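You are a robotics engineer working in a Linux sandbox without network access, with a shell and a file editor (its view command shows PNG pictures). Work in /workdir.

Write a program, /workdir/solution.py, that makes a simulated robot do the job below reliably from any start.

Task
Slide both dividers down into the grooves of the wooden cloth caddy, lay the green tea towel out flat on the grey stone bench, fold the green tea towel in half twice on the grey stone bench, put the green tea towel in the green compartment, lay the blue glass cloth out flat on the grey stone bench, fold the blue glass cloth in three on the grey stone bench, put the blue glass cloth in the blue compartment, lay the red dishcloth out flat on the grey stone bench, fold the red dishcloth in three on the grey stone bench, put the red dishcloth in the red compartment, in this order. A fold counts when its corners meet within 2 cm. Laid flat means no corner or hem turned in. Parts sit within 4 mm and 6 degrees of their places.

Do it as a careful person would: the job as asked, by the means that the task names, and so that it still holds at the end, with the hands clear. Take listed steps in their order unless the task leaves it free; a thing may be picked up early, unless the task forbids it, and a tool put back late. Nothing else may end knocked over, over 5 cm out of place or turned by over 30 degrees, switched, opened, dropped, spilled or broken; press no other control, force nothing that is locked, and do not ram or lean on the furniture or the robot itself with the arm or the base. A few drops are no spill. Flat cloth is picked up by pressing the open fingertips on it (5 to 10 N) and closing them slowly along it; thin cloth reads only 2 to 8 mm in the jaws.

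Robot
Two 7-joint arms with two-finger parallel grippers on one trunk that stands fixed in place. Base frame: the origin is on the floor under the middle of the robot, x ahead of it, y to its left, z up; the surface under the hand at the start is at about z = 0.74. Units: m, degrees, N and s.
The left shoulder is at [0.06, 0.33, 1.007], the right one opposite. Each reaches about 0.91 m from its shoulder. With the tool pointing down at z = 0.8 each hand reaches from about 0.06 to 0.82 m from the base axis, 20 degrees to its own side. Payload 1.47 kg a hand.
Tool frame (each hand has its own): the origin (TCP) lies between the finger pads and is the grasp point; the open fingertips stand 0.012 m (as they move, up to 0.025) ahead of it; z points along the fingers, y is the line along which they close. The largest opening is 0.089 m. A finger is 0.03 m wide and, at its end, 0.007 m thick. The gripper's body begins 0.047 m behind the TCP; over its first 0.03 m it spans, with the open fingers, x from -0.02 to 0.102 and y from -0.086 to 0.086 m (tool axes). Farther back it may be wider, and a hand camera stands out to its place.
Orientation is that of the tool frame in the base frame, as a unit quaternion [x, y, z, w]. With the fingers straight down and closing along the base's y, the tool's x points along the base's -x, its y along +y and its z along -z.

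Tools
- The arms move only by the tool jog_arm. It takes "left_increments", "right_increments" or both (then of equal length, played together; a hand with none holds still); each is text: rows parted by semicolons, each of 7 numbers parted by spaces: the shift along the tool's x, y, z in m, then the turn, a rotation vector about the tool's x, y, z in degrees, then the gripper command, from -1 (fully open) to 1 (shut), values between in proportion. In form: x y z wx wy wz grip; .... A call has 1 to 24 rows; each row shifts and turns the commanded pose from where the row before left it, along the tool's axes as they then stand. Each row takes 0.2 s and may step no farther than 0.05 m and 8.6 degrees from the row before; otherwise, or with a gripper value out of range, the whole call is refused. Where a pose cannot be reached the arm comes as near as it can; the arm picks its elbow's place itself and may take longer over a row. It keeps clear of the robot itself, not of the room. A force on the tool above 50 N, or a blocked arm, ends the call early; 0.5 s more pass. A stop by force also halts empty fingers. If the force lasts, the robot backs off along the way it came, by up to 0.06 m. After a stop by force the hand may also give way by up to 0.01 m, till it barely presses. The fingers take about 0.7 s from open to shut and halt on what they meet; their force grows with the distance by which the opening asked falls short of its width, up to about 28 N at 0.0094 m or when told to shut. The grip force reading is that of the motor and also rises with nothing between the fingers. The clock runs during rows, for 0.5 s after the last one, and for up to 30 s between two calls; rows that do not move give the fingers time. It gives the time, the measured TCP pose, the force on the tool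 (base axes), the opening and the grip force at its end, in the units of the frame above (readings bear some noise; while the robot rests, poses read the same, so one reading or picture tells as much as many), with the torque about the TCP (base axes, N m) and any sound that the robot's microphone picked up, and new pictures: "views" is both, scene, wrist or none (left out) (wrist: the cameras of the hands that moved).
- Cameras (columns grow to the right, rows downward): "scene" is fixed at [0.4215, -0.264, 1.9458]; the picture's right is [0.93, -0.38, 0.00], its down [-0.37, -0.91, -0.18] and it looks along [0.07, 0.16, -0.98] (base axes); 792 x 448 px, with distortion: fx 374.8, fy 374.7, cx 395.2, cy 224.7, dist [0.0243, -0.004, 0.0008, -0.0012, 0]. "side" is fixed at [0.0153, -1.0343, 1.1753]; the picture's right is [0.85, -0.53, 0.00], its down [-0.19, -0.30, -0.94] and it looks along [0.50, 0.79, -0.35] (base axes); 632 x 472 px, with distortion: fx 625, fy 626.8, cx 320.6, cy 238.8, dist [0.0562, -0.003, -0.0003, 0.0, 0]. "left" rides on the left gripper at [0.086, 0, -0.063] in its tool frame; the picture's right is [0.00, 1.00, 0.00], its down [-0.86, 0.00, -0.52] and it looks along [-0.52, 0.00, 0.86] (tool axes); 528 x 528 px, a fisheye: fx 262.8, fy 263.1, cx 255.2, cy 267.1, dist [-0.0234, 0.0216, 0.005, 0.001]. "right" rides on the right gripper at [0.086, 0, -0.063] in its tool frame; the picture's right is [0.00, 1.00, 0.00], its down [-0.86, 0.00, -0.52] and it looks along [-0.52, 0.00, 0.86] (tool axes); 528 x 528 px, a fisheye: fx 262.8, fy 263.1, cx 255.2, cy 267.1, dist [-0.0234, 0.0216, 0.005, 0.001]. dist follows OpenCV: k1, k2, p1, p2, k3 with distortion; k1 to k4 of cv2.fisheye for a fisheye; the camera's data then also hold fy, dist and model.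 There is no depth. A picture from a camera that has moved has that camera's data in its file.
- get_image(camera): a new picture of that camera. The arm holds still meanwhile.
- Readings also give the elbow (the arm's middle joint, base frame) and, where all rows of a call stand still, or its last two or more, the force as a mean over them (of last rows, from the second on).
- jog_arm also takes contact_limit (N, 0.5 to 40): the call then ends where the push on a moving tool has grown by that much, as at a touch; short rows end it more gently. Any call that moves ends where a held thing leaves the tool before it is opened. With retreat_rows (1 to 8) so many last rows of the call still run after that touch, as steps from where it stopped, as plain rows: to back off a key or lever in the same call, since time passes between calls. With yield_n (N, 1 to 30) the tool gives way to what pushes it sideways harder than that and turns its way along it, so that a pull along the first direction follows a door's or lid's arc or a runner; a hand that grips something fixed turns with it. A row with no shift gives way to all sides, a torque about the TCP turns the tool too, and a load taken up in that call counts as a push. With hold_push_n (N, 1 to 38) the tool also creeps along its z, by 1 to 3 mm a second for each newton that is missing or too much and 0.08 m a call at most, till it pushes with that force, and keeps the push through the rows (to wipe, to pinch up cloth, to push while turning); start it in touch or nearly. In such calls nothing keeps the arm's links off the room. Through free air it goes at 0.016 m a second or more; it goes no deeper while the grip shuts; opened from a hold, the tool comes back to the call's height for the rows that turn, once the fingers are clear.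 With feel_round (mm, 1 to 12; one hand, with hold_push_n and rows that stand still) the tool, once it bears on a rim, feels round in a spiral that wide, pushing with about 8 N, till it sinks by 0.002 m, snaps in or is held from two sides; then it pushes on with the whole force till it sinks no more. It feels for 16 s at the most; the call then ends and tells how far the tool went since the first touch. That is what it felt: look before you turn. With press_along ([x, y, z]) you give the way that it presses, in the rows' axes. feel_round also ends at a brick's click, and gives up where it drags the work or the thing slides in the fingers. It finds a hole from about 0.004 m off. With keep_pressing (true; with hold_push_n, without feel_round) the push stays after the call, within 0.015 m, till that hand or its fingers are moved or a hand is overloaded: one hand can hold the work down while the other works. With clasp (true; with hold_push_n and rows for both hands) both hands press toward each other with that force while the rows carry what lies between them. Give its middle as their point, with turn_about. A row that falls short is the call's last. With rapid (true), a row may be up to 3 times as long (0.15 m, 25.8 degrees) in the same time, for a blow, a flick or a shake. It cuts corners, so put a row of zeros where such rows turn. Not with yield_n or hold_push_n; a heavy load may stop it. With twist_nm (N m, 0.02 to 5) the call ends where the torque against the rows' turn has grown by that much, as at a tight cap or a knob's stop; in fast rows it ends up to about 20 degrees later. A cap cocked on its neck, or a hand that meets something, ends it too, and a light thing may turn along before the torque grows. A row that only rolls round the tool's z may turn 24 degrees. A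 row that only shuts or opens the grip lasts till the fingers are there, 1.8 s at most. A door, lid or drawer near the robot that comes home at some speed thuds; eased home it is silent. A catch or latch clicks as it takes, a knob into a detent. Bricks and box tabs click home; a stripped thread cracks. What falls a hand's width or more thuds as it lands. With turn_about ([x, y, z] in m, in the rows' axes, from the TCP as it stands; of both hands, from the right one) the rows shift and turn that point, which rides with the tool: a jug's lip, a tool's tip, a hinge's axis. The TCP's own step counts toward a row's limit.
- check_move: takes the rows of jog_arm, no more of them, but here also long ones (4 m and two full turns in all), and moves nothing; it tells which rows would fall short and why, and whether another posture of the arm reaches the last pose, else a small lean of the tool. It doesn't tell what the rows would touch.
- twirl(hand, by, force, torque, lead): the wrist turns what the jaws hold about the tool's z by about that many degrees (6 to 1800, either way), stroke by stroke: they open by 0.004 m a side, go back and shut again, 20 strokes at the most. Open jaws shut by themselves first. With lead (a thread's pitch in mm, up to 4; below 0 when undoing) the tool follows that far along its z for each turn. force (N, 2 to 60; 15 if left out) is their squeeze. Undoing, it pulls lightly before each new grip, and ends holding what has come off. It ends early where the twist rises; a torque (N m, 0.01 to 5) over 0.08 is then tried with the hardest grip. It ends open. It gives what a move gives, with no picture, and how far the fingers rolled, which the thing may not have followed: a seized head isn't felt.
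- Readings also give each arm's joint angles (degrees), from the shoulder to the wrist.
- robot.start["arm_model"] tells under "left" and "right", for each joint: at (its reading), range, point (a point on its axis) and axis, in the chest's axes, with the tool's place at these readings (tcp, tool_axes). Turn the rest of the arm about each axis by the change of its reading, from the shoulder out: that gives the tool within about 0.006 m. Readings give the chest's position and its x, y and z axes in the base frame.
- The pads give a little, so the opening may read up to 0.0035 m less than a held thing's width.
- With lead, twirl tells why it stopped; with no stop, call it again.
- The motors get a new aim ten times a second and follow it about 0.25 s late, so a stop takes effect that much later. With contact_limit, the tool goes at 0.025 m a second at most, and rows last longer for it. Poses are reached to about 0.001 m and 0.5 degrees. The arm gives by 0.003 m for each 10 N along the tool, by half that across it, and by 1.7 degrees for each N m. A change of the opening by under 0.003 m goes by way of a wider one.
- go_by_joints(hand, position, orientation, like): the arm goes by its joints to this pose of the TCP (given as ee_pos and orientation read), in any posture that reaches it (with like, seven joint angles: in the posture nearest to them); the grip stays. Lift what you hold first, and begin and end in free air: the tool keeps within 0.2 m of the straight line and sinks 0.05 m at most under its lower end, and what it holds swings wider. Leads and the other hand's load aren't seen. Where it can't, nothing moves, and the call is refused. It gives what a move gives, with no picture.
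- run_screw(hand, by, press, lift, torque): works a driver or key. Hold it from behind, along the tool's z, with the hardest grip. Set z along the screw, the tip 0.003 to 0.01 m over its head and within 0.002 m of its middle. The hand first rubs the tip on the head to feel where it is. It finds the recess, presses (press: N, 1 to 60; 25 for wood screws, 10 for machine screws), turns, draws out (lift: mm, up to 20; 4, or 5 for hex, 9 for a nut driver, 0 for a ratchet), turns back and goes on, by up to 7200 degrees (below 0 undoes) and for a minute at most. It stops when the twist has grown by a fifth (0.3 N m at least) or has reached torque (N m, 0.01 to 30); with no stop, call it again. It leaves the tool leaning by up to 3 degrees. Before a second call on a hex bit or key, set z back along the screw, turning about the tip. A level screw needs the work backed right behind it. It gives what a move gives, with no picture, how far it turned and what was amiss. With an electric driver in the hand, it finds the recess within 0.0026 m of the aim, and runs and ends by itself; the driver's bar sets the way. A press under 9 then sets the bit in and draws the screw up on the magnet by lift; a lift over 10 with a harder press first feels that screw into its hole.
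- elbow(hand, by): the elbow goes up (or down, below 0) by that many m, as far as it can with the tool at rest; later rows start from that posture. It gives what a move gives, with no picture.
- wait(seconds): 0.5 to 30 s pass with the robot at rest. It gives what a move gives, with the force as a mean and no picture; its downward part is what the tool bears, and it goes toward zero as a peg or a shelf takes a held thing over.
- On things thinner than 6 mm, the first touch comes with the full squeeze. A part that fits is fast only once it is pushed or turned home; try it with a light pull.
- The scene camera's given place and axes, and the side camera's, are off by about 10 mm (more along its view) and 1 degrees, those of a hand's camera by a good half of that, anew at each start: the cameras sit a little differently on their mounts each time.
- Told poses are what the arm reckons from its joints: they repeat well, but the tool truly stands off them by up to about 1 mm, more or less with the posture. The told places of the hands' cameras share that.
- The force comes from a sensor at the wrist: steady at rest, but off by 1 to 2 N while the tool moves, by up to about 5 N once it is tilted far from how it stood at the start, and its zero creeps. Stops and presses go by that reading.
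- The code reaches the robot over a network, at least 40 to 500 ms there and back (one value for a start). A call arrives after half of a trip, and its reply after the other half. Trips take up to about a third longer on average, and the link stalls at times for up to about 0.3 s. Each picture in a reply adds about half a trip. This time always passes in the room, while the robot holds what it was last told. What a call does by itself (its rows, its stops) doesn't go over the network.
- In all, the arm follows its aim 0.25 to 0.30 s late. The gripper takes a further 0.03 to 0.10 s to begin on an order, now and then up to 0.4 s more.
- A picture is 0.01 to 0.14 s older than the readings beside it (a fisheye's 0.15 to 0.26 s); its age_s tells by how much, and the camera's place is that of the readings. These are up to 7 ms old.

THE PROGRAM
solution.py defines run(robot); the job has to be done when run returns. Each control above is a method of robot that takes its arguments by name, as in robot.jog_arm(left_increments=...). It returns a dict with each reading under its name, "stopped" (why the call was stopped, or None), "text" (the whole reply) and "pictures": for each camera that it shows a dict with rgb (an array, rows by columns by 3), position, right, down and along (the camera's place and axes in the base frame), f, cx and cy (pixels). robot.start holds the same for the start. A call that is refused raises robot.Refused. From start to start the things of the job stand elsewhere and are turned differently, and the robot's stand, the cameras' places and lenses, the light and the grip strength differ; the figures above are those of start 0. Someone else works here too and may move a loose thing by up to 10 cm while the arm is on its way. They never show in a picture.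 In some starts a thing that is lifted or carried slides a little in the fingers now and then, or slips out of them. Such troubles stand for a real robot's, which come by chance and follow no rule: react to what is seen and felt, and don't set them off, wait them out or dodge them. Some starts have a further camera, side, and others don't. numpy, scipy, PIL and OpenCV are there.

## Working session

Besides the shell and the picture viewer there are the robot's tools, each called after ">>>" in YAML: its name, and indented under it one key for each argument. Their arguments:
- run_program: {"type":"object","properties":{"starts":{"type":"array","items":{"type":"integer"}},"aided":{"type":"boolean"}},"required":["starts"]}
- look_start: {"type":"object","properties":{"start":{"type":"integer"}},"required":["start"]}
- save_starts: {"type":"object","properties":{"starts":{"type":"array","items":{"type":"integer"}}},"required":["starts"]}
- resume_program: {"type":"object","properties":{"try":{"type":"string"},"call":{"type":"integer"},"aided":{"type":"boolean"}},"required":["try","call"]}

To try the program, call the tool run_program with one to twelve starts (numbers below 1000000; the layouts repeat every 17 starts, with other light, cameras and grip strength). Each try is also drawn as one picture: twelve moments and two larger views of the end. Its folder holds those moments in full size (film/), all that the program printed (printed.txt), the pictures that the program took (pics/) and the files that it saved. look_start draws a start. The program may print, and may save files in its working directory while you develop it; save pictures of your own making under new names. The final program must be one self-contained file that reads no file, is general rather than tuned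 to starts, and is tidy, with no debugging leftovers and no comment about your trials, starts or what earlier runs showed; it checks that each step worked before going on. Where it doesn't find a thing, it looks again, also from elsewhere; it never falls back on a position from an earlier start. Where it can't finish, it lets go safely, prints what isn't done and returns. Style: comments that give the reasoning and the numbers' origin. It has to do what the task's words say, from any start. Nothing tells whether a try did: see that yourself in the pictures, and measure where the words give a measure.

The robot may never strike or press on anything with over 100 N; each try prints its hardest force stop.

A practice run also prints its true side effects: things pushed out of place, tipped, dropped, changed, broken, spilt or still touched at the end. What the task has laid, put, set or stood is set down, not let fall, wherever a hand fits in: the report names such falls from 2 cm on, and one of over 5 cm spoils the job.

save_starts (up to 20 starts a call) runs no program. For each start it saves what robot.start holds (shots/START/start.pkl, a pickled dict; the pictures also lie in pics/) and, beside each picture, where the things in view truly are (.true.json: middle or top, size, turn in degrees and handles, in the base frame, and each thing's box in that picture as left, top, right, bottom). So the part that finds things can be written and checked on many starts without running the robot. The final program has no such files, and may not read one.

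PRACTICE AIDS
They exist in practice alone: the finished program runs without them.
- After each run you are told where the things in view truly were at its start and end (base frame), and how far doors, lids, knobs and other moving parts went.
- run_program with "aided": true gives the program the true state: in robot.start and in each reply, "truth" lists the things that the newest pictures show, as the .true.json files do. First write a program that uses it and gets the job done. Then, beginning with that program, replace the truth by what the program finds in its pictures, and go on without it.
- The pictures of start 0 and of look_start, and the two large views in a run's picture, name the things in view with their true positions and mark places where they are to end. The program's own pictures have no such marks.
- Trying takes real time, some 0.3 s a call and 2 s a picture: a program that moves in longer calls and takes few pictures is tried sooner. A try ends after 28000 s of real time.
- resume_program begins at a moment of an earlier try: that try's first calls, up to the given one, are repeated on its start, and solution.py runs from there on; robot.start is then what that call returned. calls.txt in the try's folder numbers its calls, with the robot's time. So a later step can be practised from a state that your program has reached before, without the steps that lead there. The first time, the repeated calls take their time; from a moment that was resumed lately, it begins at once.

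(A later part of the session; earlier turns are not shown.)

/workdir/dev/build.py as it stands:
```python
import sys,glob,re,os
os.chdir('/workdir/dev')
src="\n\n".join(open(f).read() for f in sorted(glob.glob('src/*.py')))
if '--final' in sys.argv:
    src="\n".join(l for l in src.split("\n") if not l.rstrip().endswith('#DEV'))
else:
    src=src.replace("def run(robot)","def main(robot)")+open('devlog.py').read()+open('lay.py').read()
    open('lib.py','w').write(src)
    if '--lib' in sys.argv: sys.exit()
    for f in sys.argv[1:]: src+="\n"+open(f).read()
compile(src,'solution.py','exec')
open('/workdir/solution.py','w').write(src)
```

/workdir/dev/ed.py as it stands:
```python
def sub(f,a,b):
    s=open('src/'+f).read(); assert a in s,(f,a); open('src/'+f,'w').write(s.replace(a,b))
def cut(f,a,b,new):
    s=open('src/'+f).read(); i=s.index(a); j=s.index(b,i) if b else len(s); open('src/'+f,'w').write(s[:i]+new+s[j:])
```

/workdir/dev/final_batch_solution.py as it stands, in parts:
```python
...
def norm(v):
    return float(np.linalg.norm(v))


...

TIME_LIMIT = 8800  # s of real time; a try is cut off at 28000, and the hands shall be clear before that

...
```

>>> run_program:
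  starts: [156,157,158,159,160,161,162,163,164,165,166,167]

```text
start 156: the program ran to its end; ended at 4859 s after 2284 calls; force stops 0; side effects: none; picture: runs/050_start156/film.png
truly, at the start (base frame, m): wooden cloth caddy middle [0.539, -0.272, 0.765], turned -99.0 degrees; caddy divider middle [0.508, -0.55, 0.766], turned -5.0 degrees; caddy divider middle [0.504, -0.594, 0.766], turned -5.0 degrees; green tea towel middle [0.714, 0.261, 0.763], its own corners [[0.647, 0.316, 0.741], [0.677, 0.18, 0.741], [0.743, 0.218, 0.752], [0.753, 0.372, 0.742]], 21% lying open; grey stone bench top [0.512, -0.4, 0.74], turned -90.0 degrees; green compartment top [0.657, -0.291, 0.745], turned -99.0 degrees; blue glass cloth middle [0.283, 0.278, 0.757], its own corners [[0.347, 0.325, 0.741], [0.383, 0.277, 0.756], [0.248, 0.159, 0.743], [0.284, 0.267, 0.766]], 32% lying open; blue compartment top [0.511, -0.267, 0.745], turned -99.0 degrees; red dishcloth middle [0.467, 0.277, 0.757], its own corners [[0.469, 0.296, 0.741], [0.544, 0.195, 0.749], [0.459, 0.266, 0.788], [0.427, 0.405, 0.741]], 39% lying open; red compartment top [0.394, -0.248, 0.745], turned -99.0 degrees
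truly, at the end (base frame, m): wooden cloth caddy middle [0.541, -0.274, 0.765], turned -99.0 degrees; caddy divider middle [0.572, -0.28, 0.767], turned 81.0 degrees; caddy divider middle [0.454, -0.26, 0.767], turned 81.0 degrees; green tea towel middle [0.653, -0.298, 0.749], its own corners [[0.701, -0.396, 0.753], [0.698, -0.391, 0.755], [0.692, -0.407, 0.751], [0.692, -0.404, 0.761]], 26% lying open; grey stone bench top [0.512, -0.4, 0.74], turned -90.0 degrees; green compartment top [0.659, -0.293, 0.745], turned -99.0 degrees; blue glass cloth middle [0.507, -0.266, 0.748], its own corners [[0.449, -0.379, 0.755], [0.54, -0.392, 0.754], [0.574, -0.15, 0.75], [0.485, -0.14, 0.75]], 40% lying open; blue compartment top [0.513, -0.269, 0.745], turned -99.0 degrees; red dishcloth middle [0.387, -0.248, 0.749], its own corners [[0.453, -0.131, 0.75], [0.374, -0.133, 0.769], [0.327, -0.361, 0.75], [0.414, -0.373, 0.746]], 39% lying open; red compartment top [0.396, -0.25, 0.745], turned -99.0 degrees
Trying again: it has slipped out of the fingers
Trying again: the layers do not lie smoothly between the fingers
Trying again: the fold came out crooked
Trying again: the corners do not meet
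Trying again: the fold came out crooked
Trying again: the layers do not lie smoothly between the fingers
Trying again: it has slipped out of the fingers
Trying again: the fold came out crooked
Trying again: the lower bend has rolled too far
Done.

start 157: the program ran to its end; ended at 2254 s after 919 calls; force stops 0; side effects: none; picture: runs/050_start157/film.png
truly, at the start (base frame, m): wooden cloth caddy middle [0.514, -0.204, 0.765], turned -96.0 degrees; caddy divider middle [0.445, -0.486, 0.766], turned -17.0 degrees; caddy divider middle [0.433, -0.528, 0.766], turned -17.0 degrees; green tea towel middle [0.715, 0.341, 0.763], its own corners [[0.653, 0.382, 0.741], [0.676, 0.249, 0.741], [0.753, 0.361, 0.803], [0.711, 0.457, 0.742]], 23% lying open; grey stone bench top [0.512, -0.35, 0.74], turned -90.0 degrees; green compartment top [0.632, -0.216, 0.745], turned -96.0 degrees; blue glass cloth middle [0.307, 0.288, 0.757], its own corners [[0.381, 0.331, 0.741], [0.399, 0.271, 0.756], [0.244, 0.196, 0.741], [0.3, 0.298, 0.792]], 30% lying open; blue compartment top [0.485, -0.201, 0.745], turned -96.0 degrees; red dishcloth middle [0.468, 0.406, 0.755], its own corners [[0.479, 0.438, 0.741], [0.536, 0.312, 0.747], [0.415, 0.351, 0.753], [0.451, 0.535, 0.741]], 37% lying open; red compartment top [0.367, -0.189, 0.745], turned -96.0 degrees
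truly, at the end (base frame, m): wooden cloth caddy middle [0.511, -0.216, 0.765], turned -94.0 degrees; caddy divider middle [0.542, -0.219, 0.767], turned -94.0 degrees; caddy divider middle [0.424, -0.209, 0.767], turned -94.0 degrees; green tea towel middle [0.629, -0.226, 0.749], its own corners [[0.561, -0.316, 0.749], [0.57, -0.315, 0.751], [0.561, -0.319, 0.746], [0.56, -0.319, 0.748]], 26% lying open; grey stone bench top [0.512, -0.35, 0.74], turned -90.0 degrees; green compartment top [0.63, -0.225, 0.745], turned -94.0 degrees; blue glass cloth middle [0.475, -0.207, 0.749], its own corners [[0.437, -0.085, 0.769], [0.427, -0.326, 0.746], [0.498, -0.335, 0.754], [0.508, -0.097, 0.77]], 40% lying open; blue compartment top [0.482, -0.214, 0.745], turned -94.0 degrees; red dishcloth middle [0.368, -0.209, 0.748], its own corners [[0.299, -0.322, 0.759], [0.395, -0.324, 0.746], [0.424, -0.089, 0.752], [0.338, -0.083, 0.75]], 40% lying open; red compartment top [0.364, -0.205, 0.745], turned -94.0 degrees; pink tray middle [0.439, -0.507, 0.749], turned -107.0 degrees
Trying again: the lower bend has rolled too far
Trying again: the fold came out crooked
Done.

start 158: the program ran to its end; ended at 5873 s after 2374 calls; force stops 0; side effects: none; picture: runs/050_start158/film.png
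truly, at the start (base frame, m): wooden cloth caddy middle [0.522, -0.198, 0.765], turned 106.0 degrees; caddy divider middle [0.533, -0.502, 0.766], turned -19.0 degrees; caddy divider middle [0.519, -0.544, 0.766], turned -19.0 degrees; green tea towel middle [0.721, 0.4, 0.76], its own corners [[0.648, 0.442, 0.741], [0.69, 0.303, 0.741], [0.733, 0.48, 0.76], [0.727, 0.558, 0.741]], 27% lying open; grey stone bench top [0.512, -0.35, 0.74], turned -90.0 degrees; green compartment top [0.408, -0.231, 0.745], turned 106.0 degrees; blue glass cloth middle [0.279, 0.34, 0.755], its own corners [[0.365, 0.368, 0.746], [0.378, 0.306, 0.757], [0.219, 0.259, 0.706], [0.281, 0.346, 0.792]], 31% lying open; blue compartment top [0.55, -0.19, 0.745], turned 106.0 degrees; red dishcloth middle [0.471, 0.318, 0.757], its own corners [[0.473, 0.344, 0.741], [0.531, 0.257, 0.756], [0.381, 0.288, 0.741], [0.437, 0.415, 0.741]], 32% lying open; red compartment top [0.664, -0.157, 0.745], turned 106.0 degrees
truly, at the end (base frame, m): wooden cloth caddy middle [0.521, -0.217, 0.765], turned 103.0 degrees; caddy divider middle [0.49, -0.224, 0.767], turned -77.0 degrees; caddy divider middle [0.607, -0.197, 0.767], turned -77.0 degrees; green tea towel middle [0.408, -0.247, 0.749], its own corners [[0.373, -0.357, 0.753], [0.375, -0.354, 0.751], [0.373, -0.348, 0.762], [0.369, -0.355, 0.753]], 26% lying open; grey stone bench top [0.512, -0.35, 0.74], turned -90.0 degrees; green compartment top [0.405, -0.245, 0.745], turned 103.0 degrees; blue glass cloth middle [0.586, 0.157, 0.742], its own corners [[0.731, 0.247, 0.741], [0.505, 0.276, 0.754], [0.447, 0.057, 0.747], [0.677, 0.024, 0.752]], 94% lying open; blue compartment top [0.549, -0.211, 0.745], turned 103.0 degrees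; red dishcloth middle [0.39, -1.025, 0.759], its own corners [[0.317, -1.018, 0.743], [0.322, -1.002, 0.741], [0.419, -0.962, 0.741], [0.414, -1.04, 0.741]], 26% lying open; red compartment top [0.664, -0.183, 0.745], turned 103.0 degrees
Trying again: the top corner is turned in
Trying again: the corners do not meet
Trying again: it would not lie flat
Trying again: the lower bend has rolled too far
Trying again: the lower bend has rolled too far
Trying again: the lower bend has rolled too far
Trying again: the lower bend has rolled too far
Not done: folding and stowing the blue cloth, folding and stowing the red cloth (it takes too long).

start 159: the program ran to its end; ended at 290 s after 177 calls; force stops 0; side effects: none; picture: runs/050_start159/film.png
truly, at the start (base frame, m): wooden cloth caddy middle [0.544, -0.365, 0.765], turned -95.0 degrees; caddy divider middle [0.508, -0.602, 0.766], turned -5.0 degrees; caddy divider middle [0.504, -0.646, 0.766], turned -5.0 degrees; green tea towel middle [0.768, 0.199, 0.765], its own corners [[0.683, 0.252, 0.741], [0.722, 0.14, 0.741], [0.815, 0.123, 0.823], [0.811, 0.316, 0.747]], 22% lying open; grey stone bench top [0.562, -0.45, 0.74], turned -90.0 degrees; green compartment top [0.662, -0.375, 0.745], turned -95.0 degrees; blue glass cloth middle [0.326, 0.271, 0.748], its own corners [[0.412, 0.311, 0.753], [0.428, 0.25, 0.761], [0.278, 0.172, 0.741], [0.223, 0.301, 0.682]], 37% lying open; blue compartment top [0.515, -0.363, 0.745], turned -95.0 degrees; red dishcloth middle [0.533, 0.182, 0.757], its own corners [[0.525, 0.192, 0.741], [0.592, 0.088, 0.744], [0.539, 0.206, 0.777], [0.531, 0.306, 0.741]], 35% lying open; red compartment top [0.396, -0.353, 0.745], turned -95.0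 degrees
truly, at the end (base frame, m): wooden cloth caddy middle [0.543, -0.367, 0.765], turned -94.0 degrees; caddy divider middle [0.574, -0.37, 0.767], turned -94.0 degrees; caddy divider middle [0.455, -0.361, 0.767], turned -94.0 degrees; green tea towel middle [0.768, 0.199, 0.765], its own corners [[0.683, 0.252, 0.741], [0.722, 0.14, 0.741], [0.815, 0.123, 0.823], [0.811, 0.316, 0.747]], 22% lying open; grey stone bench top [0.562, -0.45, 0.74], turned -90.0 degrees; green compartment top [0.661, -0.377, 0.745], turned -94.0 degrees; blue glass cloth middle [0.326, 0.271, 0.748], its own corners [[0.412, 0.311, 0.753], [0.428, 0.25, 0.761], [0.278, 0.172, 0.741], [0.223, 0.301, 0.682]], 37% lying open; blue compartment top [0.514, -0.365, 0.745], turned -94.0 degrees; red dishcloth middle [0.533, 0.182, 0.757], its own corners [[0.525, 0.192, 0.741], [0.592, 0.088, 0.744], [0.539, 0.206, 0.777], [0.531, 0.306, 0.741]], 35% lying open; red compartment top [0.396, -0.356, 0.745], turned -94.0 degrees; pink tray middle [0.506, -0.626, 0.749], turned -95.0 degrees
Trying again: the hands find no way there
Trying again: the hands find no way there
Trying again: the hands find no way there
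Trying again: the hands find no way there
Trying again: the hands find no way there
Trying again: the hands find no way there
Trying again: the hands find no way there
Trying again: the hands find no way there
Trying again: the hands find no way there
Trying again: the hands find no way there
Trying again: the hands find no way there
Trying again: the hands find no way there
Not done: folding and stowing the green cloth, folding and stowing the blue cloth, folding and stowing the red cloth (the hands find no way there).

start 160: the program ran to its end; ended at 4455 s after 2184 calls; force stops 0; side effects: none; picture: runs/050_start160/film.png
truly, at the start (base frame, m): wooden cloth caddy middle [0.525, -0.223, 0.765], turned 73.0 degrees; caddy divider middle [0.42, -0.539, 0.766], turned -5.0 degrees; caddy divider middle [0.416, -0.583, 0.766], turned -5.0 degrees; green tea towel middle [0.716, 0.271, 0.763], its own corners [[0.631, 0.304, 0.741], [0.667, 0.175, 0.745], [0.755, 0.291, 0.757], [0.718, 0.426, 0.742]], 26% lying open; grey stone bench top [0.512, -0.4, 0.74], turned -90.0 degrees; green compartment top [0.411, -0.189, 0.745], turned 73.0 degrees; blue glass cloth middle [0.299, 0.246, 0.764], its own corners [[0.349, 0.293, 0.741], [0.395, 0.249, 0.742], [0.252, 0.137, 0.746], [0.318, 0.241, 0.77]], 30% lying open; blue compartment top [0.552, -0.232, 0.745], turned 73.0 degrees; red dishcloth middle [0.479, 0.288, 0.757], its own corners [[0.489, 0.296, 0.741], [0.453, 0.258, 0.741], [0.463, 0.356, 0.755], [0.538, 0.328, 0.741]], 21% lying open; red compartment top [0.666, -0.267, 0.745], turned 73.0 degrees
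truly, at the end (base frame, m): wooden cloth caddy middle [0.529, -0.228, 0.765], turned 73.0 degrees; caddy divider middle [0.5, -0.219, 0.767], turned 73.0 degrees; caddy divider middle [0.614, -0.254, 0.767], turned 73.0 degrees; green tea towel middle [0.419, -0.195, 0.749], its own corners [[0.342, -0.278, 0.747], [0.339, -0.268, 0.748], [0.336, -0.275, 0.746], [0.393, -0.235, 0.748]], 26% lying open; grey stone bench top [0.512, -0.4, 0.74], turned -90.0 degrees; green compartment top [0.415, -0.194, 0.745], turned 73.0 degrees; blue glass cloth middle [0.556, -0.239, 0.748], its own corners [[0.558, -0.111, 0.753], [0.634, -0.144, 0.759], [0.559, -0.373, 0.749], [0.479, -0.335, 0.75]], 39% lying open; blue compartment top [0.556, -0.237, 0.745], turned 73.0 degrees; red dishcloth middle [0.673, -0.27, 0.749], its own corners [[0.684, -0.4, 0.746], [0.747, -0.167, 0.75], [0.682, -0.141, 0.746], [0.591, -0.37, 0.746]], 38% lying open; red compartment top [0.67, -0.271, 0.745], turned 73.0 degrees
Trying again: the fold came out crooked
Trying again: the lower bend has rolled too far
Trying again: the layers do not lie smoothly between the fingers
Trying again: the fold came out crooked
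Trying again: the fold came out crooked
Trying again: the fold came out crooked
Done.

start 161: the program ran to its end; ended at 5947 s after 2613 calls; force stops 0; side effects: none; picture: runs/050_start161/film.png
truly, at the start (base frame, m): wooden cloth caddy middle [0.544, -0.26, 0.765], turned -95.0 degrees; caddy divider middle [0.535, -0.541, 0.766], turned 0.0 degrees; caddy divider middle [0.535, -0.585, 0.766], turned 0.0 degrees; green tea towel middle [0.726, 0.265, 0.762], its own corners [[0.664, 0.303, 0.741], [0.693, 0.19, 0.741], [0.723, 0.202, 0.774], [0.781, 0.394, 0.741]], 23% lying open; grey stone bench top [0.512, -0.4, 0.74], turned -90.0 degrees; green compartment top [0.663, -0.269, 0.745], turned -95.0 degrees; blue glass cloth middle [0.248, 0.3, 0.718], its own corners [[0.358, 0.332, 0.741], [0.313, 0.187, 0.741], [0.177, 0.248, 0.609], [0.205, 0.31, 0.693]], 44% lying open; blue compartment top [0.516, -0.258, 0.745], turned -95.0 degrees; red dishcloth middle [0.5, 0.317, 0.758], its own corners [[0.555, 0.347, 0.741], [0.544, 0.228, 0.764], [0.45, 0.257, 0.741], [0.449, 0.41, 0.742]], 33% lying open; red compartment top [0.397, -0.248, 0.745], turned -95.0 degrees; pink tray middle [0.535, -0.563, 0.749], turned -90.0 degrees
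truly, at the end (base frame, m): wooden cloth caddy middle [0.543, -0.26, 0.765], turned -94.0 degrees; caddy divider middle [0.574, -0.262, 0.767], turned 85.0 degrees; caddy divider middle [0.455, -0.253, 0.767], turned 86.0 degrees; green tea towel middle [0.665, -0.266, 0.749], its own corners [[0.599, -0.365, 0.751], [0.611, -0.361, 0.755], [0.607, -0.361, 0.746], [0.603, -0.36, 0.749]], 26% lying open; grey stone bench top [0.512, -0.4, 0.74], turned -90.0 degrees; green compartment top [0.662, -0.27, 0.745], turned -94.0 degrees; blue glass cloth middle [0.505, -0.259, 0.748], its own corners [[0.473, -0.133, 0.755], [0.556, -0.139, 0.754], [0.552, -0.386, 0.754], [0.462, -0.375, 0.75]], 39% lying open; blue compartment top [0.515, -0.258, 0.745], turned -94.0 degrees; red dishcloth middle [0.389, 0.072, 0.745], its own corners [[0.36, 0.17, 0.745], [0.449, 0.19, 0.762], [0.52, -0.023, 0.75], [0.332, -0.048, 0.765]], 73% lying open; red compartment top [0.396, -0.249, 0.745], turned -94.0 degrees
Trying again: the corners do not meet
Trying again: the layers do not lie smoothly between the fingers
Trying again: the fold came out crooked
Trying again: the lower bend has rolled too far
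Trying again: the fold came out crooked
Trying again: the layers do not lie smoothly between the fingers
Trying again: it would not lie flat
Not done: folding and stowing the red cloth (it takes too long).

start 162: the program ran to its end; ended at 4901 s after 2048 calls; force stops 0; side effects: none; picture: runs/050_start162/film.png
truly, at the start (base frame, m): wooden cloth caddy middle [0.573, -0.252, 0.765], turned 100.0 degrees; caddy divider middle [0.514, -0.501, 0.766], turned 1.0 degrees; caddy divider middle [0.514, -0.545, 0.766], turned 1.0 degrees; green tea towel middle [0.69, 0.319, 0.76], its own corners [[0.761, 0.329, 0.741], [0.648, 0.342, 0.741], [0.67, 0.244, 0.755], [0.745, 0.229, 0.743]], 17% lying open; grey stone bench top [0.562, -0.35, 0.74], turned -90.0 degrees; green compartment top [0.455, -0.272, 0.745], turned 100.0 degrees; blue glass cloth middle [0.343, 0.323, 0.756], its own corners [[0.402, 0.389, 0.744], [0.439, 0.344, 0.759], [0.309, 0.227, 0.741], [0.333, 0.343, 0.781]], 32% lying open; blue compartment top [0.601, -0.247, 0.745], turned 100.0 degrees; red dishcloth middle [0.529, 0.338, 0.757], its own corners [[0.539, 0.346, 0.741], [0.503, 0.308, 0.741], [0.513, 0.406, 0.755], [0.588, 0.378, 0.741]], 21% lying open; red compartment top [0.718, -0.227, 0.745], turned 100.0 degrees; pink tray middle [0.514, -0.523, 0.749], turned -89.0 degrees
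truly, at the end (base frame, m): wooden cloth caddy middle [0.572, -0.254, 0.765], turned 100.0 degrees; caddy divider middle [0.543, -0.26, 0.767], turned -80.0 degrees; caddy divider middle [0.659, -0.241, 0.767], turned -81.0 degrees; green tea towel middle [0.458, -0.279, 0.75], its own corners [[0.422, -0.384, 0.753], [0.435, -0.359, 0.752], [0.412, -0.381, 0.766], [0.42, -0.376, 0.768]], 26% lying open; grey stone bench top [0.562, -0.35, 0.74], turned -90.0 degrees; green compartment top [0.455, -0.274, 0.745], turned 100.0 degrees; blue glass cloth middle [0.607, -0.245, 0.748], its own corners [[0.662, -0.36, 0.746], [0.568, -0.372, 0.747], [0.545, -0.127, 0.746], [0.636, -0.121, 0.75]], 40% lying open; blue compartment top [0.6, -0.25, 0.745], turned 100.0 degrees; red dishcloth middle [0.73, -0.227, 0.751], its own corners [[0.696, -0.108, 0.75], [0.751, -0.107, 0.758], [0.782, -0.336, 0.775], [0.691, -0.352, 0.749]], 36% lying open; red compartment top [0.718, -0.23, 0.745], turned 100.0 degrees; pink tray middle [0.514, -0.523, 0.749], turned -89.0 degrees
Trying again: the corners do not meet
Trying again: the corners do not meet
Trying again: the layers do not lie smoothly between the fingers
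Trying again: the layers do not lie smoothly between the fingers
Trying again: the lower bend has rolled too far
Done.

start 163: the program ran to its end; ended at 4786 s after 1979 calls; force stops 0; side effects: none; picture: runs/050_start163/film.png
truly, at the start (base frame, m): wooden cloth caddy middle [0.528, -0.267, 0.765], turned -91.0 degrees; caddy divider middle [0.478, -0.5, 0.766], turned 8.0 degrees; caddy divider middle [0.484, -0.543, 0.766], turned 8.0 degrees; green tea towel middle [0.708, 0.344, 0.765], its own corners [[0.629, 0.327, 0.753], [0.699, 0.239, 0.741], [0.798, 0.291, 0.764], [0.687, 0.476, 0.741]], 25% lying open; grey stone bench top [0.512, -0.35, 0.74], turned -90.0 degrees; green compartment top [0.647, -0.268, 0.745], turned -91.0 degrees; blue glass cloth middle [0.308, 0.288, 0.759], its own corners [[0.363, 0.333, 0.741], [0.393, 0.284, 0.762], [0.251, 0.199, 0.741], [0.341, 0.277, 0.762]], 26% lying open; blue compartment top [0.5, -0.266, 0.745], turned -91.0 degrees; red dishcloth middle [0.476, 0.328, 0.757], its own corners [[0.466, 0.343, 0.741], [0.529, 0.261, 0.753], [0.413, 0.277, 0.741], [0.43, 0.446, 0.742]], 33% lying open; red compartment top [0.381, -0.265, 0.745], turned -91.0 degrees; pink tray middle [0.481, -0.522, 0.749], turned -82.0 degrees
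truly, at the end (base frame, m): wooden cloth caddy middle [0.525, -0.288, 0.765], turned -91.0 degrees; caddy divider middle [0.556, -0.288, 0.767], turned 89.0 degrees; caddy divider middle [0.437, -0.288, 0.767], turned 89.0 degrees; green tea towel middle [0.643, -0.295, 0.749], its own corners [[0.695, -0.392, 0.746], [0.705, -0.388, 0.751], [0.705, -0.396, 0.752], [0.688, -0.372, 0.766]], 26% lying open; grey stone bench top [0.512, -0.35, 0.74], turned -90.0 degrees; green compartment top [0.644, -0.29, 0.745], turned -91.0 degrees; blue glass cloth middle [0.49, -0.289, 0.749], its own corners [[0.474, -0.162, 0.753], [0.533, -0.168, 0.746], [0.538, -0.415, 0.752], [0.445, -0.4, 0.747]], 40% lying open; blue compartment top [0.497, -0.288, 0.745], turned -91.0 degrees; red dishcloth middle [0.369, -0.287, 0.748], its own corners [[0.423, -0.408, 0.752], [0.331, -0.408, 0.752], [0.329, -0.164, 0.754], [0.414, -0.162, 0.747]], 38% lying open; red compartment top [0.378, -0.286, 0.745], turned -91.0 degrees; pink tray middle [0.482, -0.522, 0.749], turned -82.0 degrees
Trying again: stopped in row 8 (left hand): the held thing left the tool; the commanded pose is now the measured one
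Trying again: the corners do not meet
Trying again: the layers do not lie smoothly between the fingers
Trying again: the fold came out crooked
Trying again: the lower bend has rolled too far
Trying again: the lower bend has rolled too far
Trying again: the lower bend has rolled too far
Trying again: the layers do not lie smoothly between the fingers
Trying again: the lower bend has rolled too far
Done.

start 164: the program ran to its end; ended at 3341 s after 1383 calls; force stops 0; side effects: none; picture: runs/050_start164/film.png
truly, at the start (base frame, m): wooden cloth caddy middle [0.618, -0.291, 0.765], turned -90.0 degrees; caddy divider middle [0.547, -0.499, 0.766], turned -1.0 degrees; caddy divider middle [0.547, -0.543, 0.766], turned -1.0 degrees; green tea towel middle [0.804, 0.331, 0.766], its own corners [[0.748, 0.381, 0.751], [0.775, 0.25, 0.741], [0.856, 0.322, 0.79], [0.812, 0.484, 0.742]], 23% lying open; grey stone bench top [0.612, -0.35, 0.74], turned -90.0 degrees; green compartment top [0.737, -0.292, 0.745], turned -90.0 degrees; blue glass cloth middle [0.391, 0.319, 0.758], its own corners [[0.465, 0.354, 0.741], [0.493, 0.304, 0.754], [0.314, 0.243, 0.734], [0.399, 0.318, 0.783]], 28% lying open; blue compartment top [0.59, -0.291, 0.745], turned -90.0 degrees; red dishcloth middle [0.579, 0.338, 0.757], its own corners [[0.589, 0.346, 0.741], [0.553, 0.308, 0.741], [0.563, 0.406, 0.755], [0.638, 0.378, 0.741]], 21% lying open; red compartment top [0.471, -0.291, 0.745], turned -90.0 degrees; pink tray middle [0.547, -0.521, 0.749], turned -91.0 degrees
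truly, at the end (base frame, m): wooden cloth caddy middle [0.613, -0.3, 0.765], turned -91.0 degrees; caddy divider middle [0.645, -0.302, 0.767], turned -91.0 degrees; caddy divider middle [0.525, -0.299, 0.767], turned -91.0 degrees; green tea towel middle [0.73, -0.302, 0.749], its own corners [[0.78, -0.398, 0.757], [0.787, -0.398, 0.758], [0.792, -0.404, 0.747], [0.787, -0.403, 0.746]], 27% lying open; grey stone bench top [0.612, -0.35, 0.74], turned -90.0 degrees; green compartment top [0.732, -0.302, 0.745], turned -91.0 degrees; blue glass cloth middle [0.577, -0.295, 0.748], its own corners [[0.537, -0.417, 0.756], [0.628, -0.418, 0.746], [0.627, -0.171, 0.746], [0.541, -0.174, 0.751]], 41% lying open; blue compartment top [0.585, -0.3, 0.745], turned -91.0 degrees; red dishcloth middle [0.465, -0.301, 0.749], its own corners [[0.523, -0.185, 0.751], [0.433, -0.183, 0.755], [0.421, -0.414, 0.762], [0.502, -0.43, 0.753]], 39% lying open; red compartment top [0.466, -0.299, 0.745], turned -91.0 degrees; pink tray middle [0.547, -0.521, 0.749], turned -91.0 degrees
Trying again: the layers do not lie smoothly between the fingers
Trying again: the corners do not meet
Trying again: the lower bend has rolled too far
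Done.

start 165: the program ran to its end; ended at 4811 s after 2270 calls; force stops 0; side effects: none; picture: runs/050_start165/film.png
truly, at the start (base frame, m): wooden cloth caddy middle [0.474, -0.321, 0.765], turned -97.0 degrees; caddy divider middle [0.457, -0.551, 0.766], turned 3.0 degrees; caddy divider middle [0.46, -0.595, 0.766], turned 3.0 degrees; green tea towel middle [0.721, 0.303, 0.762], its own corners [[0.644, 0.341, 0.741], [0.691, 0.212, 0.741], [0.763, 0.341, 0.804], [0.754, 0.438, 0.742]], 24% lying open; grey stone bench top [0.512, -0.4, 0.74], turned -90.0 degrees; green compartment top [0.592, -0.336, 0.745], turned -97.0 degrees; blue glass cloth middle [0.295, 0.266, 0.755], its own corners [[0.373, 0.281, 0.741], [0.387, 0.24, 0.749], [0.223, 0.206, 0.697], [0.328, 0.233, 0.757]], 28% lying open; blue compartment top [0.446, -0.317, 0.745], turned -97.0 degrees; red dishcloth middle [0.476, 0.263, 0.761], its own corners [[0.506, 0.3, 0.741], [0.521, 0.171, 0.757], [0.5, 0.252, 0.796], [0.45, 0.361, 0.741]], 27% lying open; red compartment top [0.328, -0.302, 0.745], turned -97.0 degrees
truly, at the end (base frame, m): wooden cloth caddy middle [0.471, -0.314, 0.765], turned -97.0 degrees; caddy divider middle [0.502, -0.318, 0.767], turned 83.0 degrees; caddy divider middle [0.384, -0.304, 0.767], turned 83.0 degrees; green tea towel middle [0.594, -0.327, 0.75], its own corners [[0.537, -0.417, 0.763], [0.523, -0.414, 0.764], [0.519, -0.413, 0.764], [0.539, -0.404, 0.746]], 27% lying open; grey stone bench top [0.512, -0.4, 0.74], turned -90.0 degrees; green compartment top [0.589, -0.329, 0.745], turned -97.0 degrees; blue glass cloth middle [0.446, -0.312, 0.749], its own corners [[0.38, -0.421, 0.746], [0.427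, -0.183, 0.746], [0.475, -0.185, 0.756], [0.475, -0.431, 0.753]], 40% lying open; blue compartment top [0.443, -0.311, 0.745], turned -97.0 degrees; red dishcloth middle [0.317, -0.292, 0.748], its own corners [[0.356, -0.42, 0.75], [0.376, -0.174, 0.752], [0.289, -0.165, 0.753], [0.27, -0.409, 0.758]], 39% lying open; red compartment top [0.325, -0.296, 0.745], turned -97.0 degrees; pink tray middle [0.458, -0.568, 0.749], turned -86.0 degrees
Trying again: the corners do not meet
Trying again: the corners do not meet
Trying again: the corners do not meet
Trying again: the top corner is turned in
Trying again: the corners do not meet
Trying again: the lower bend has rolled too far
Trying again: the lower bend has rolled too far
Trying again: the layers do not lie smoothly between the fingers
Trying again: the fold came out crooked
Trying again: the lower bend has rolled too far
Trying again: the lower bend has rolled too far
Done.

start 166: the program ran to its end; ended at 5714 s after 2076 calls; force stops 0; side effects: none; picture: runs/050_start166/film.png
truly, at the start (base frame, m): wooden cloth caddy middle [0.588, -0.175, 0.765], turned -94.0 degrees; caddy divider middle [0.512, -0.485, 0.766], turned -4.0 degrees; caddy divider middle [0.509, -0.529, 0.766], turned -4.0 degrees; green tea towel middle [0.828, 0.322, 0.764], its own corners [[0.732, 0.35, 0.751], [0.791, 0.249, 0.741], [0.854, 0.267, 0.748], [0.86, 0.455, 0.741]], 22% lying open; grey stone bench top [0.612, -0.35, 0.74], turned -90.0 degrees; green compartment top [0.707, -0.184, 0.745], turned -94.0 degrees; blue glass cloth middle [0.405, 0.293, 0.759], its own corners [[0.485, 0.313, 0.741], [0.485, 0.259, 0.761], [0.315, 0.223, 0.741], [0.444, 0.26, 0.767]], 27% lying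 open; blue compartment top [0.56, -0.173, 0.745], turned -94.0 degrees; red dishcloth middle [0.575, 0.32, 0.754], its own corners [[0.592, 0.349, 0.741], [0.635, 0.254, 0.741], [0.452, 0.327, 0.749], [0.577, 0.446, 0.741]], 41% lying open; red compartment top [0.441, -0.164, 0.745], turned -94.0 degrees; pink tray middle [0.511, -0.507, 0.749], turned -94.0 degrees
truly, at the end (base frame, m): wooden cloth caddy middle [0.582, -0.19, 0.765], turned -96.0 degrees; caddy divider middle [0.613, -0.192, 0.767], turned 84.0 degrees; caddy divider middle [0.495, -0.181, 0.767], turned 84.0 degrees; green tea towel middle [0.451, 0.284, 0.743], its own corners [[0.361, 0.092, 0.745], [0.549, 0.095, 0.753], [0.571, 0.468, 0.747], [0.411, 0.477, 0.755]], 79% lying open; grey stone bench top [0.612, -0.35, 0.74], turned -90.0 degrees; green compartment top [0.7, -0.203, 0.745], turned -96.0 degrees; blue glass cloth middle [0.6, -0.932, 0.749], its own corners [[0.52, -0.962, 0.741], [0.549, -0.909, 0.741], [0.605, -0.781, 0.743], [0.564, -0.93, 0.742]], 39% lying open; blue compartment top [0.554, -0.188, 0.745], turned -96.0 degrees; red dishcloth middle [0.466, -0.971, 0.756], its own corners [[0.522, -1.014, 0.741], [0.445, -0.992, 0.758], [0.501, -0.955, 0.741], [0.455, -1.03, 0.741]], 22% lying open; red compartment top [0.435, -0.175, 0.745], turned -96.0 degrees
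Trying again: the corners do not meet
Trying again: there is no room for that move
Trying again: it would not lie flat
Trying again: the fold came out crooked
Trying again: the corners do not meet
Trying again: the fold came out crooked
Trying again: the fingers did not catch the cloth
Not done: folding and stowing the green cloth, folding and stowing the blue cloth, folding and stowing the red cloth (it takes too long).

start 167: the program ran to its end; ended at 3764 s after 1731 calls; force stops 0; side effects: none; picture: runs/050_start167/film.png
truly, at the start (base frame, m): wooden cloth caddy middle [0.495, -0.319, 0.765], turned -84.0 degrees; caddy divider middle [0.437, -0.546, 0.766], turned -1.0 degrees; caddy divider middle [0.436, -0.59, 0.766], turned -1.0 degrees; green tea towel middle [0.721, 0.304, 0.77], its own corners [[0.635, 0.351, 0.741], [0.68, 0.237, 0.741], [0.752, 0.226, 0.795], [0.793, 0.411, 0.746]], 21% lying open; grey stone bench top [0.512, -0.4, 0.74], turned -90.0 degrees; green compartment top [0.613, -0.307, 0.745], turned -84.0 degrees; blue glass cloth middle [0.27, 0.293, 0.748], its own corners [[0.359, 0.316, 0.744], [0.328, 0.227, 0.741], [0.224, 0.225, 0.711], [0.186, 0.308, 0.714]], 34% lying open; blue compartment top [0.467, -0.322, 0.745], turned -84.0 degrees; red dishcloth middle [0.478, 0.296, 0.756], its own corners [[0.493, 0.309, 0.741], [0.517, 0.197, 0.763], [0.432, 0.228, 0.741], [0.449, 0.422, 0.741]], 35% lying open; red compartment top [0.348, -0.334, 0.745], turned -84.0 degrees; pink tray middle [0.437, -0.568, 0.749], turned -91.0 degrees
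truly, at the end (base frame, m): wooden cloth caddy middle [0.494, -0.323, 0.765], turned -85.0 degrees; caddy divider middle [0.525, -0.321, 0.767], turned -85.0 degrees; caddy divider middle [0.406, -0.331, 0.767], turned -85.0 degrees; green tea towel middle [0.61, -0.32, 0.749], its own corners [[0.675, -0.408, 0.754], [0.68, -0.41, 0.753], [0.682, -0.41, 0.747], [0.678, -0.404, 0.746]], 26% lying open; grey stone bench top [0.512, -0.4, 0.74], turned -90.0 degrees; green compartment top [0.613, -0.313, 0.745], turned -85.0 degrees; blue glass cloth middle [0.47, -0.327, 0.749], its own corners [[0.43, -0.454, 0.746], [0.522, -0.441, 0.754], [0.511, -0.201, 0.758], [0.429, -0.205, 0.747]], 36% lying open; blue compartment top [0.466, -0.326, 0.745], turned -85.0 degrees; red dishcloth middle [0.354, -0.343, 0.749], its own corners [[0.32, -0.461, 0.754], [0.341, -0.224, 0.752], [0.376, -0.219, 0.746], [0.397, -0.464, 0.746]], 37% lying open; red compartment top [0.347, -0.337, 0.745], turned -85.0 degrees; pink tray middle [0.437, -0.568, 0.749], turned -91.0 degrees
Trying again: the layers do not lie smoothly between the fingers
Trying again: the layers do not lie smoothly between the fingers
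Trying again: the fold came out crooked
Trying again: the lower bend has rolled too far
Trying again: the lower bend has rolled too far
Trying again: the layers do not lie smoothly between the fingers
Trying again: the layers do not lie smoothly between the fingers
Trying again: the fold came out crooked
Trying again: the lower bend has rolled too far
Trying again: there is no room for that move
Trying again: it has slipped out of the fingers
Trying again: the lower bend has rolled too far
Done.
```

```bash
cd /workdir/dev && python3 - <<'EOF'
from ed import sub
sub('h_cloth.py','TIME_LIMIT = 8800','TIME_LIMIT = 26000')
EOF
python3 build.py --final; diff ../solution.py final_batch_solution.py
python3 - <<'EOF'
import numpy as np, itertools
D={156:([[0.701,-0.396,0.753],[0.698,-0.391,0.755],[0.692,-0.407,0.751],[0.692,-0.404,0.761]],[[0.449,-0.379],[0.54,-0.392],[0.574,-0.15],[0.485,-0.14]],[[0.453,-0.131],[0.374,-0.133],[0.327,-0.361],[0.414,-0.373]]),
157:([[0.561,-0.316,0.749],[0.57,-0.315,0.751],[0.561,-0.319,0.746],[0.56,-0.319,0.748]],[[0.437,-0.085],[0.427,-0.326],[0.498,-0.335],[0.508,-0.097]],[[0.299,-0.322],[0.395,-0.324],[0.424,-0.089],[0.338,-0.083]]),
160:([[0.342,-0.278,0.747],[0.339,-0.268,0.748],[0.336,-0.275,0.746],[0.393,-0.235,0.748]],[[0.558,-0.111],[0.634,-0.144],[0.559,-0.373],[0.479,-0.335]],[[0.684,-0.4],[0.747,-0.167],[0.682,-0.141],[0.591,-0.37]]),
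162:([[0.422,-0.384,0.753],[0.435,-0.359,0.752],[0.412,-0.381,0.766],[0.42,-0.376,0.768]],[[0.662,-0.36],[0.568,-0.372],[0.545,-0.127],[0.636,-0.121]],[[0.696,-0.108],[0.751,-0.107],[0.782,-0.336],[0.691,-0.352]]),
163:([[0.695,-0.392,0.746],[0.705,-0.388,0.751],[0.705,-0.396,0.752],[0.688,-0.372,0.766]],[[0.474,-0.162],[0.533,-0.168],[0.538,-0.415],[0.445,-0.4]],[[0.423,-0.408],[0.331,-0.408],[0.329,-0.164],[0.414,-0.162]]),
164:([[0.78,-0.398,0.757],[0.787,-0.398,0.758],[0.792,-0.404,0.747],[0.787,-0.403,0.746]],[[0.537,-0.417],[0.628,-0.418],[0.627,-0.171],[0.541,-0.174]],[[0.523,-0.185],[0.433,-0.183],[0.421,-0.414],[0.502,-0.43]]),
165:([[0.537,-0.417,0.763],[0.523,-0.414,0.764],[0.519,-0.413,0.764],[0.539,-0.404,0.746]],[[0.38,-0.421],[0.427,-0.183],[0.475,-0.185],[0.475,-0.431]],[[0.356,-0.42],[0.376,-0.174],[0.289,-0.165],[0.27,-0.409]]),
167:([[0.675,-0.408,0.754],[0.68,-0.41,0.753],[0.682,-0.41,0.747],[0.678,-0.404,0.746]],[[0.43,-0.454],[0.522,-0.441],[0.511,-0.201],[0.429,-0.205]],[[0.32,-0.461],[0.341,-0.224],[0.376,-0.219],[0.397,-0.464]])}
for s,(g,b,r) in D.items():
    g=np.array(g); out=[f"green {1000*max(np.linalg.norm(a-c) for a,c in itertools.combinations(g,2)):.0f} (xy {1000*max(np.linalg.norm((a-c)[:2]) for a,c in itertools.combinations(g,2)):.0f})"]
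    for n,c in (('blue',b),('red',r)):
        c=np.array(c); c=c[np.argsort(c[:,1])]; lo=c[:2][np.argsort(c[:2,0])]; hi=c[2:][np.argsort(c[2:,0])]
        u=hi.mean(0)-lo.mean(0); u/=np.linalg.norm(u); v=np.array([u[1],-u[0]])
        out.append(n+' '+str([(round(1000*(e[1]-e[0])@v-80),round(1000*(e[1]-e[0])@u)) for e in (lo,hi)]))
    print(s,*out)
EOF
tail -5 ../runs/050_start159/calls.txt | cut -c1-150; ls -l --time-style=full-iso ../runs/050_start159 ../runs/050_start159/pics | awk '{print $7,$9}' | (head -14; echo; tail -4)
grep -n -B22 -A2 "the hands find no way there" ../solution.py | cut -c1-170; grep -n -A16 "def lane_views" ../solution.py; grep -n -A24 "def look_down" ../solution.py;  grep -n -A22 "def park" ../solution.py
```

```text
1550c1550
< TIME_LIMIT = 26000  # s of real time; a try is cut off at 28000, and the hands shall be clear before that
---
> TIME_LIMIT = 8800  # s of real time; a try is cut off at 28000, and the hands shall be clear before that
156 green 18 (xy 17) blue [(12, 0), (10, 3)] red [(8, 4), (-3, 16)]
157 green 11 (xy 11) blue [(-9, -6), (-9, -9)] red [(15, 12), (6, 6)]
160 green 70 (xy 70) blue [(8, -10), (3, -7)] red [(18, 1), (-10, -4)]
162 green 35 (xy 32) blue [(15, 2), (11, -3)] red [(12, 11), (-25, -2)]
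163 green 33 (xy 29) blue [(14, -10), (-21, -3)] red [(12, -2), (5, 0)]
164 green 17 (xy 13) blue [(11, 0), (6, 4)] red [(2, -10), (10, 4)]
165 green 28 (xy 22) blue [(16, -1), (-32, 3)] red [(7, -4), (7, -2)]
167 green 10 (xy 7) blue [(12, 11), (2, 2)] red [(-3, -3), (-45, 5)]
173 285.0 s jog_arm
174 286.1 s jog_arm
175 286.4 s get_image
176 289.0 s jog_arm
177 289.8 s jog_arm
 
 
00:00:00.000000000 calls.txt
07:48:11.347108930 film
00:00:00.000000000 film.png
07:47:51.021355489 pics
07:47:54.107108203 printed.txt
07:42:52.425098617 solution.py
 
 
 
00:00:00.000000000 000_left.json
00:00:00.000000000 000_left.png
00:00:00.000000000 000_right.json

1272-        """The best y for the middle of something this wide: as near to the robot's middle as there is room."""
1273-        least, most = self.lane_right() + 0.05 + width / 2, self.left_wall - 0.07 - width / 2
1274-        return max(least, 0.03) if least < most else (least + most) / 2
1275-
1276-    def travel(self, goals, *then):
1277-        """Bring empty hands to their goals by the first way that has room."""
1278-        def raised(poses, apart):
1279-            out = {}
1280-            for h, pose in poses.items():
1281-                p = [min(pose.p[0], self.back - 0.13), min(pose.p[1] + SIDE[h] * apart, self.left_wall - 0.13), max(pose.p[2], 0.9)]
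1282-                out[h] = self.within_reach(h, pose.but(p=p, lean=(0, 0)))
1283-            return out
1284-
1285-        now = {h: self.pose(h) for h in goals}
1286-        ways = [[], [raised(goals, 0.06)], *([raised(now, apart), raised(goals, apart)] for apart in (0.06, 0.2, 0.35))]
1287-        # Hands that are close together have to part before either of them turns.
1288-        ways += [[parted(now, 0.06, 0), parted(now, 0.06, 0.16), *way, parted(goals, 0, 0.16)] for way in ways[3:]]
1289-        for way in ways:
1290-            try:
1291-                return self.move(*self.eased(self.track([*way, goals], 0.22))[1:-1], goals, *then)
1292-            except NoRoom:
1293-                pass
1294:        raise NoRoom("the hands find no way there")
1295-
1296-    def straighten(self):
1320:    def lane_views(self):
1321-        return [self.look_down([self.front + 0.28, y], 0.38) for y in (self.lane_right() + 0.15, self.left_wall - 0.16)]
1322-
1323-    def look_right(self, xy, height=0.3):
1324-        """A view of the bench around xy from the right hand, beyond the lane."""
1325-        self.travel({"left": self.aside("left", [0, min(xy[1], -0.1)])})
1326-        self.rise("right", 0.92)
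1327-        self.swing("right", self.viewpoint("right", xy, height, self.middle_yaw("right", xy) - 30))
1328-        return self.look("right")
1329-
1330-    def pinch_poses(self, hand, hold):
1331-        """(cost, pose) of the ways in which a hand can take a hold, best first. The hand may only
1332-        pitch about the closing line, since both fingertips have to bear on the bench."""
1333-        options = []
1334-        for twist in (t for t in (0, 22, -22, 45, -45, 68, -68, 90) if abs(t) <= hold.leeway):
1335-            for yaw in self.yaws(hand, hold.xy, hold.ridge + twist, slack=17):
1336-                for pitch in PITCHES:
1316:    def look_down(self, xy, height):
1317-        self.hover(xy, height)
1318-        return self.look("left")
1319-
1320-    def lane_views(self):
1321-        return [self.look_down([self.front + 0.28, y], 0.38) for y in (self.lane_right() + 0.15, self.left_wall - 0.16)]
1322-
1323-    def look_right(self, xy, height=0.3):
1324-        """A view of the bench around xy from the right hand, beyond the lane."""
1325-        self.travel({"left": self.aside("left", [0, min(xy[1], -0.1)])})
1326-        self.rise("right", 0.92)
1327-        self.swing("right", self.viewpoint("right", xy, height, self.middle_yaw("right", xy) - 30))
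1328-        return self.look("right")
1329-
1330-    def pinch_poses(self, hand, hold):
1331-        """(cost, pose) of the ways in which a hand can take a hold, best first. The hand may only
1332-        pitch about the closing line, since both fingertips have to bear on the bench."""
1333-        options = []
1334-        for twist in (t for t in (0, 22, -22, 45, -45, 68, -68, 90) if abs(t) <= hold.leeway):
1335-            for yaw in self.yaws(hand, hold.xy, hold.ridge + twist, slack=17):
1336-                for pitch in PITCHES:
1337-                    pose = resting(hold.xy + TIP_EDGE * np.sign(pitch) * heading(yaw), yaw, pitch, hold.gap, hold.floor)
1338-                    if all(self.can_land(hand, pose.shifted(by), hold.floor > BENCH_Z) for by in hold.stations):
1339-                        cost = (twist / 40) ** 2 + abs(pitch) / 12 + (abs(yaw - self.middle_yaw(hand, hold.xy)) / 170) ** 3
1340-                        options.append((cost, pose))
1809:    def park(self):
1810-        """Clear the lane: put the cloth on the free bench beyond the tray, with one corner trailing."""
1811-        for _ in range(4):
1812-            tips = self.lone_tips(self.see())
1813-            if self.take_tip("right", tips) is not None:
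1814-                return self.ferry(*(np.array([self.work.front + x, self.parking_y]) for x in (0.27, 0.12)), 150)
1815-            self.lay_by_one(tips)
1816-        raise Trouble("the right hand does not reach it")
1817-
1818-    def fetch(self):
1819-        """Bring the cloth into the lane from where it waits, or from wherever it has fallen."""
1820-        w = self.work
1821-        for spot in ([w.front + 0.2, self.parking_y], w.caddy.centre, *([w.front + 0.25, y] for y in (-0.6, -0.85, -1.05))):
1822-            outline = find_cloth(w.look_right(np.array(spot)), self.colour, w, anywhere=True)
1823-            if outline and norm(outline.centre - spot) > 0.09:
1824-                outline = find_cloth(w.look_right(outline.centre), self.colour, w, anywhere=True)
1825-            if outline:
1826-                tips = [t for t in self.lone_tips(outline) if w.free_floor(t.xy[None])[0] > 0.045 and w.from_caddy(at(t.xy, 0)[None])[0] > 0]
1827-                if self.take_tip("right", tips) is None:
1828-                    self.take_anywhere(outline.inside)
1829-                break
1830-        else:
1831-            self.take_anywhere(w.caddy.to_base(self.in_compartment()[0]))
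```

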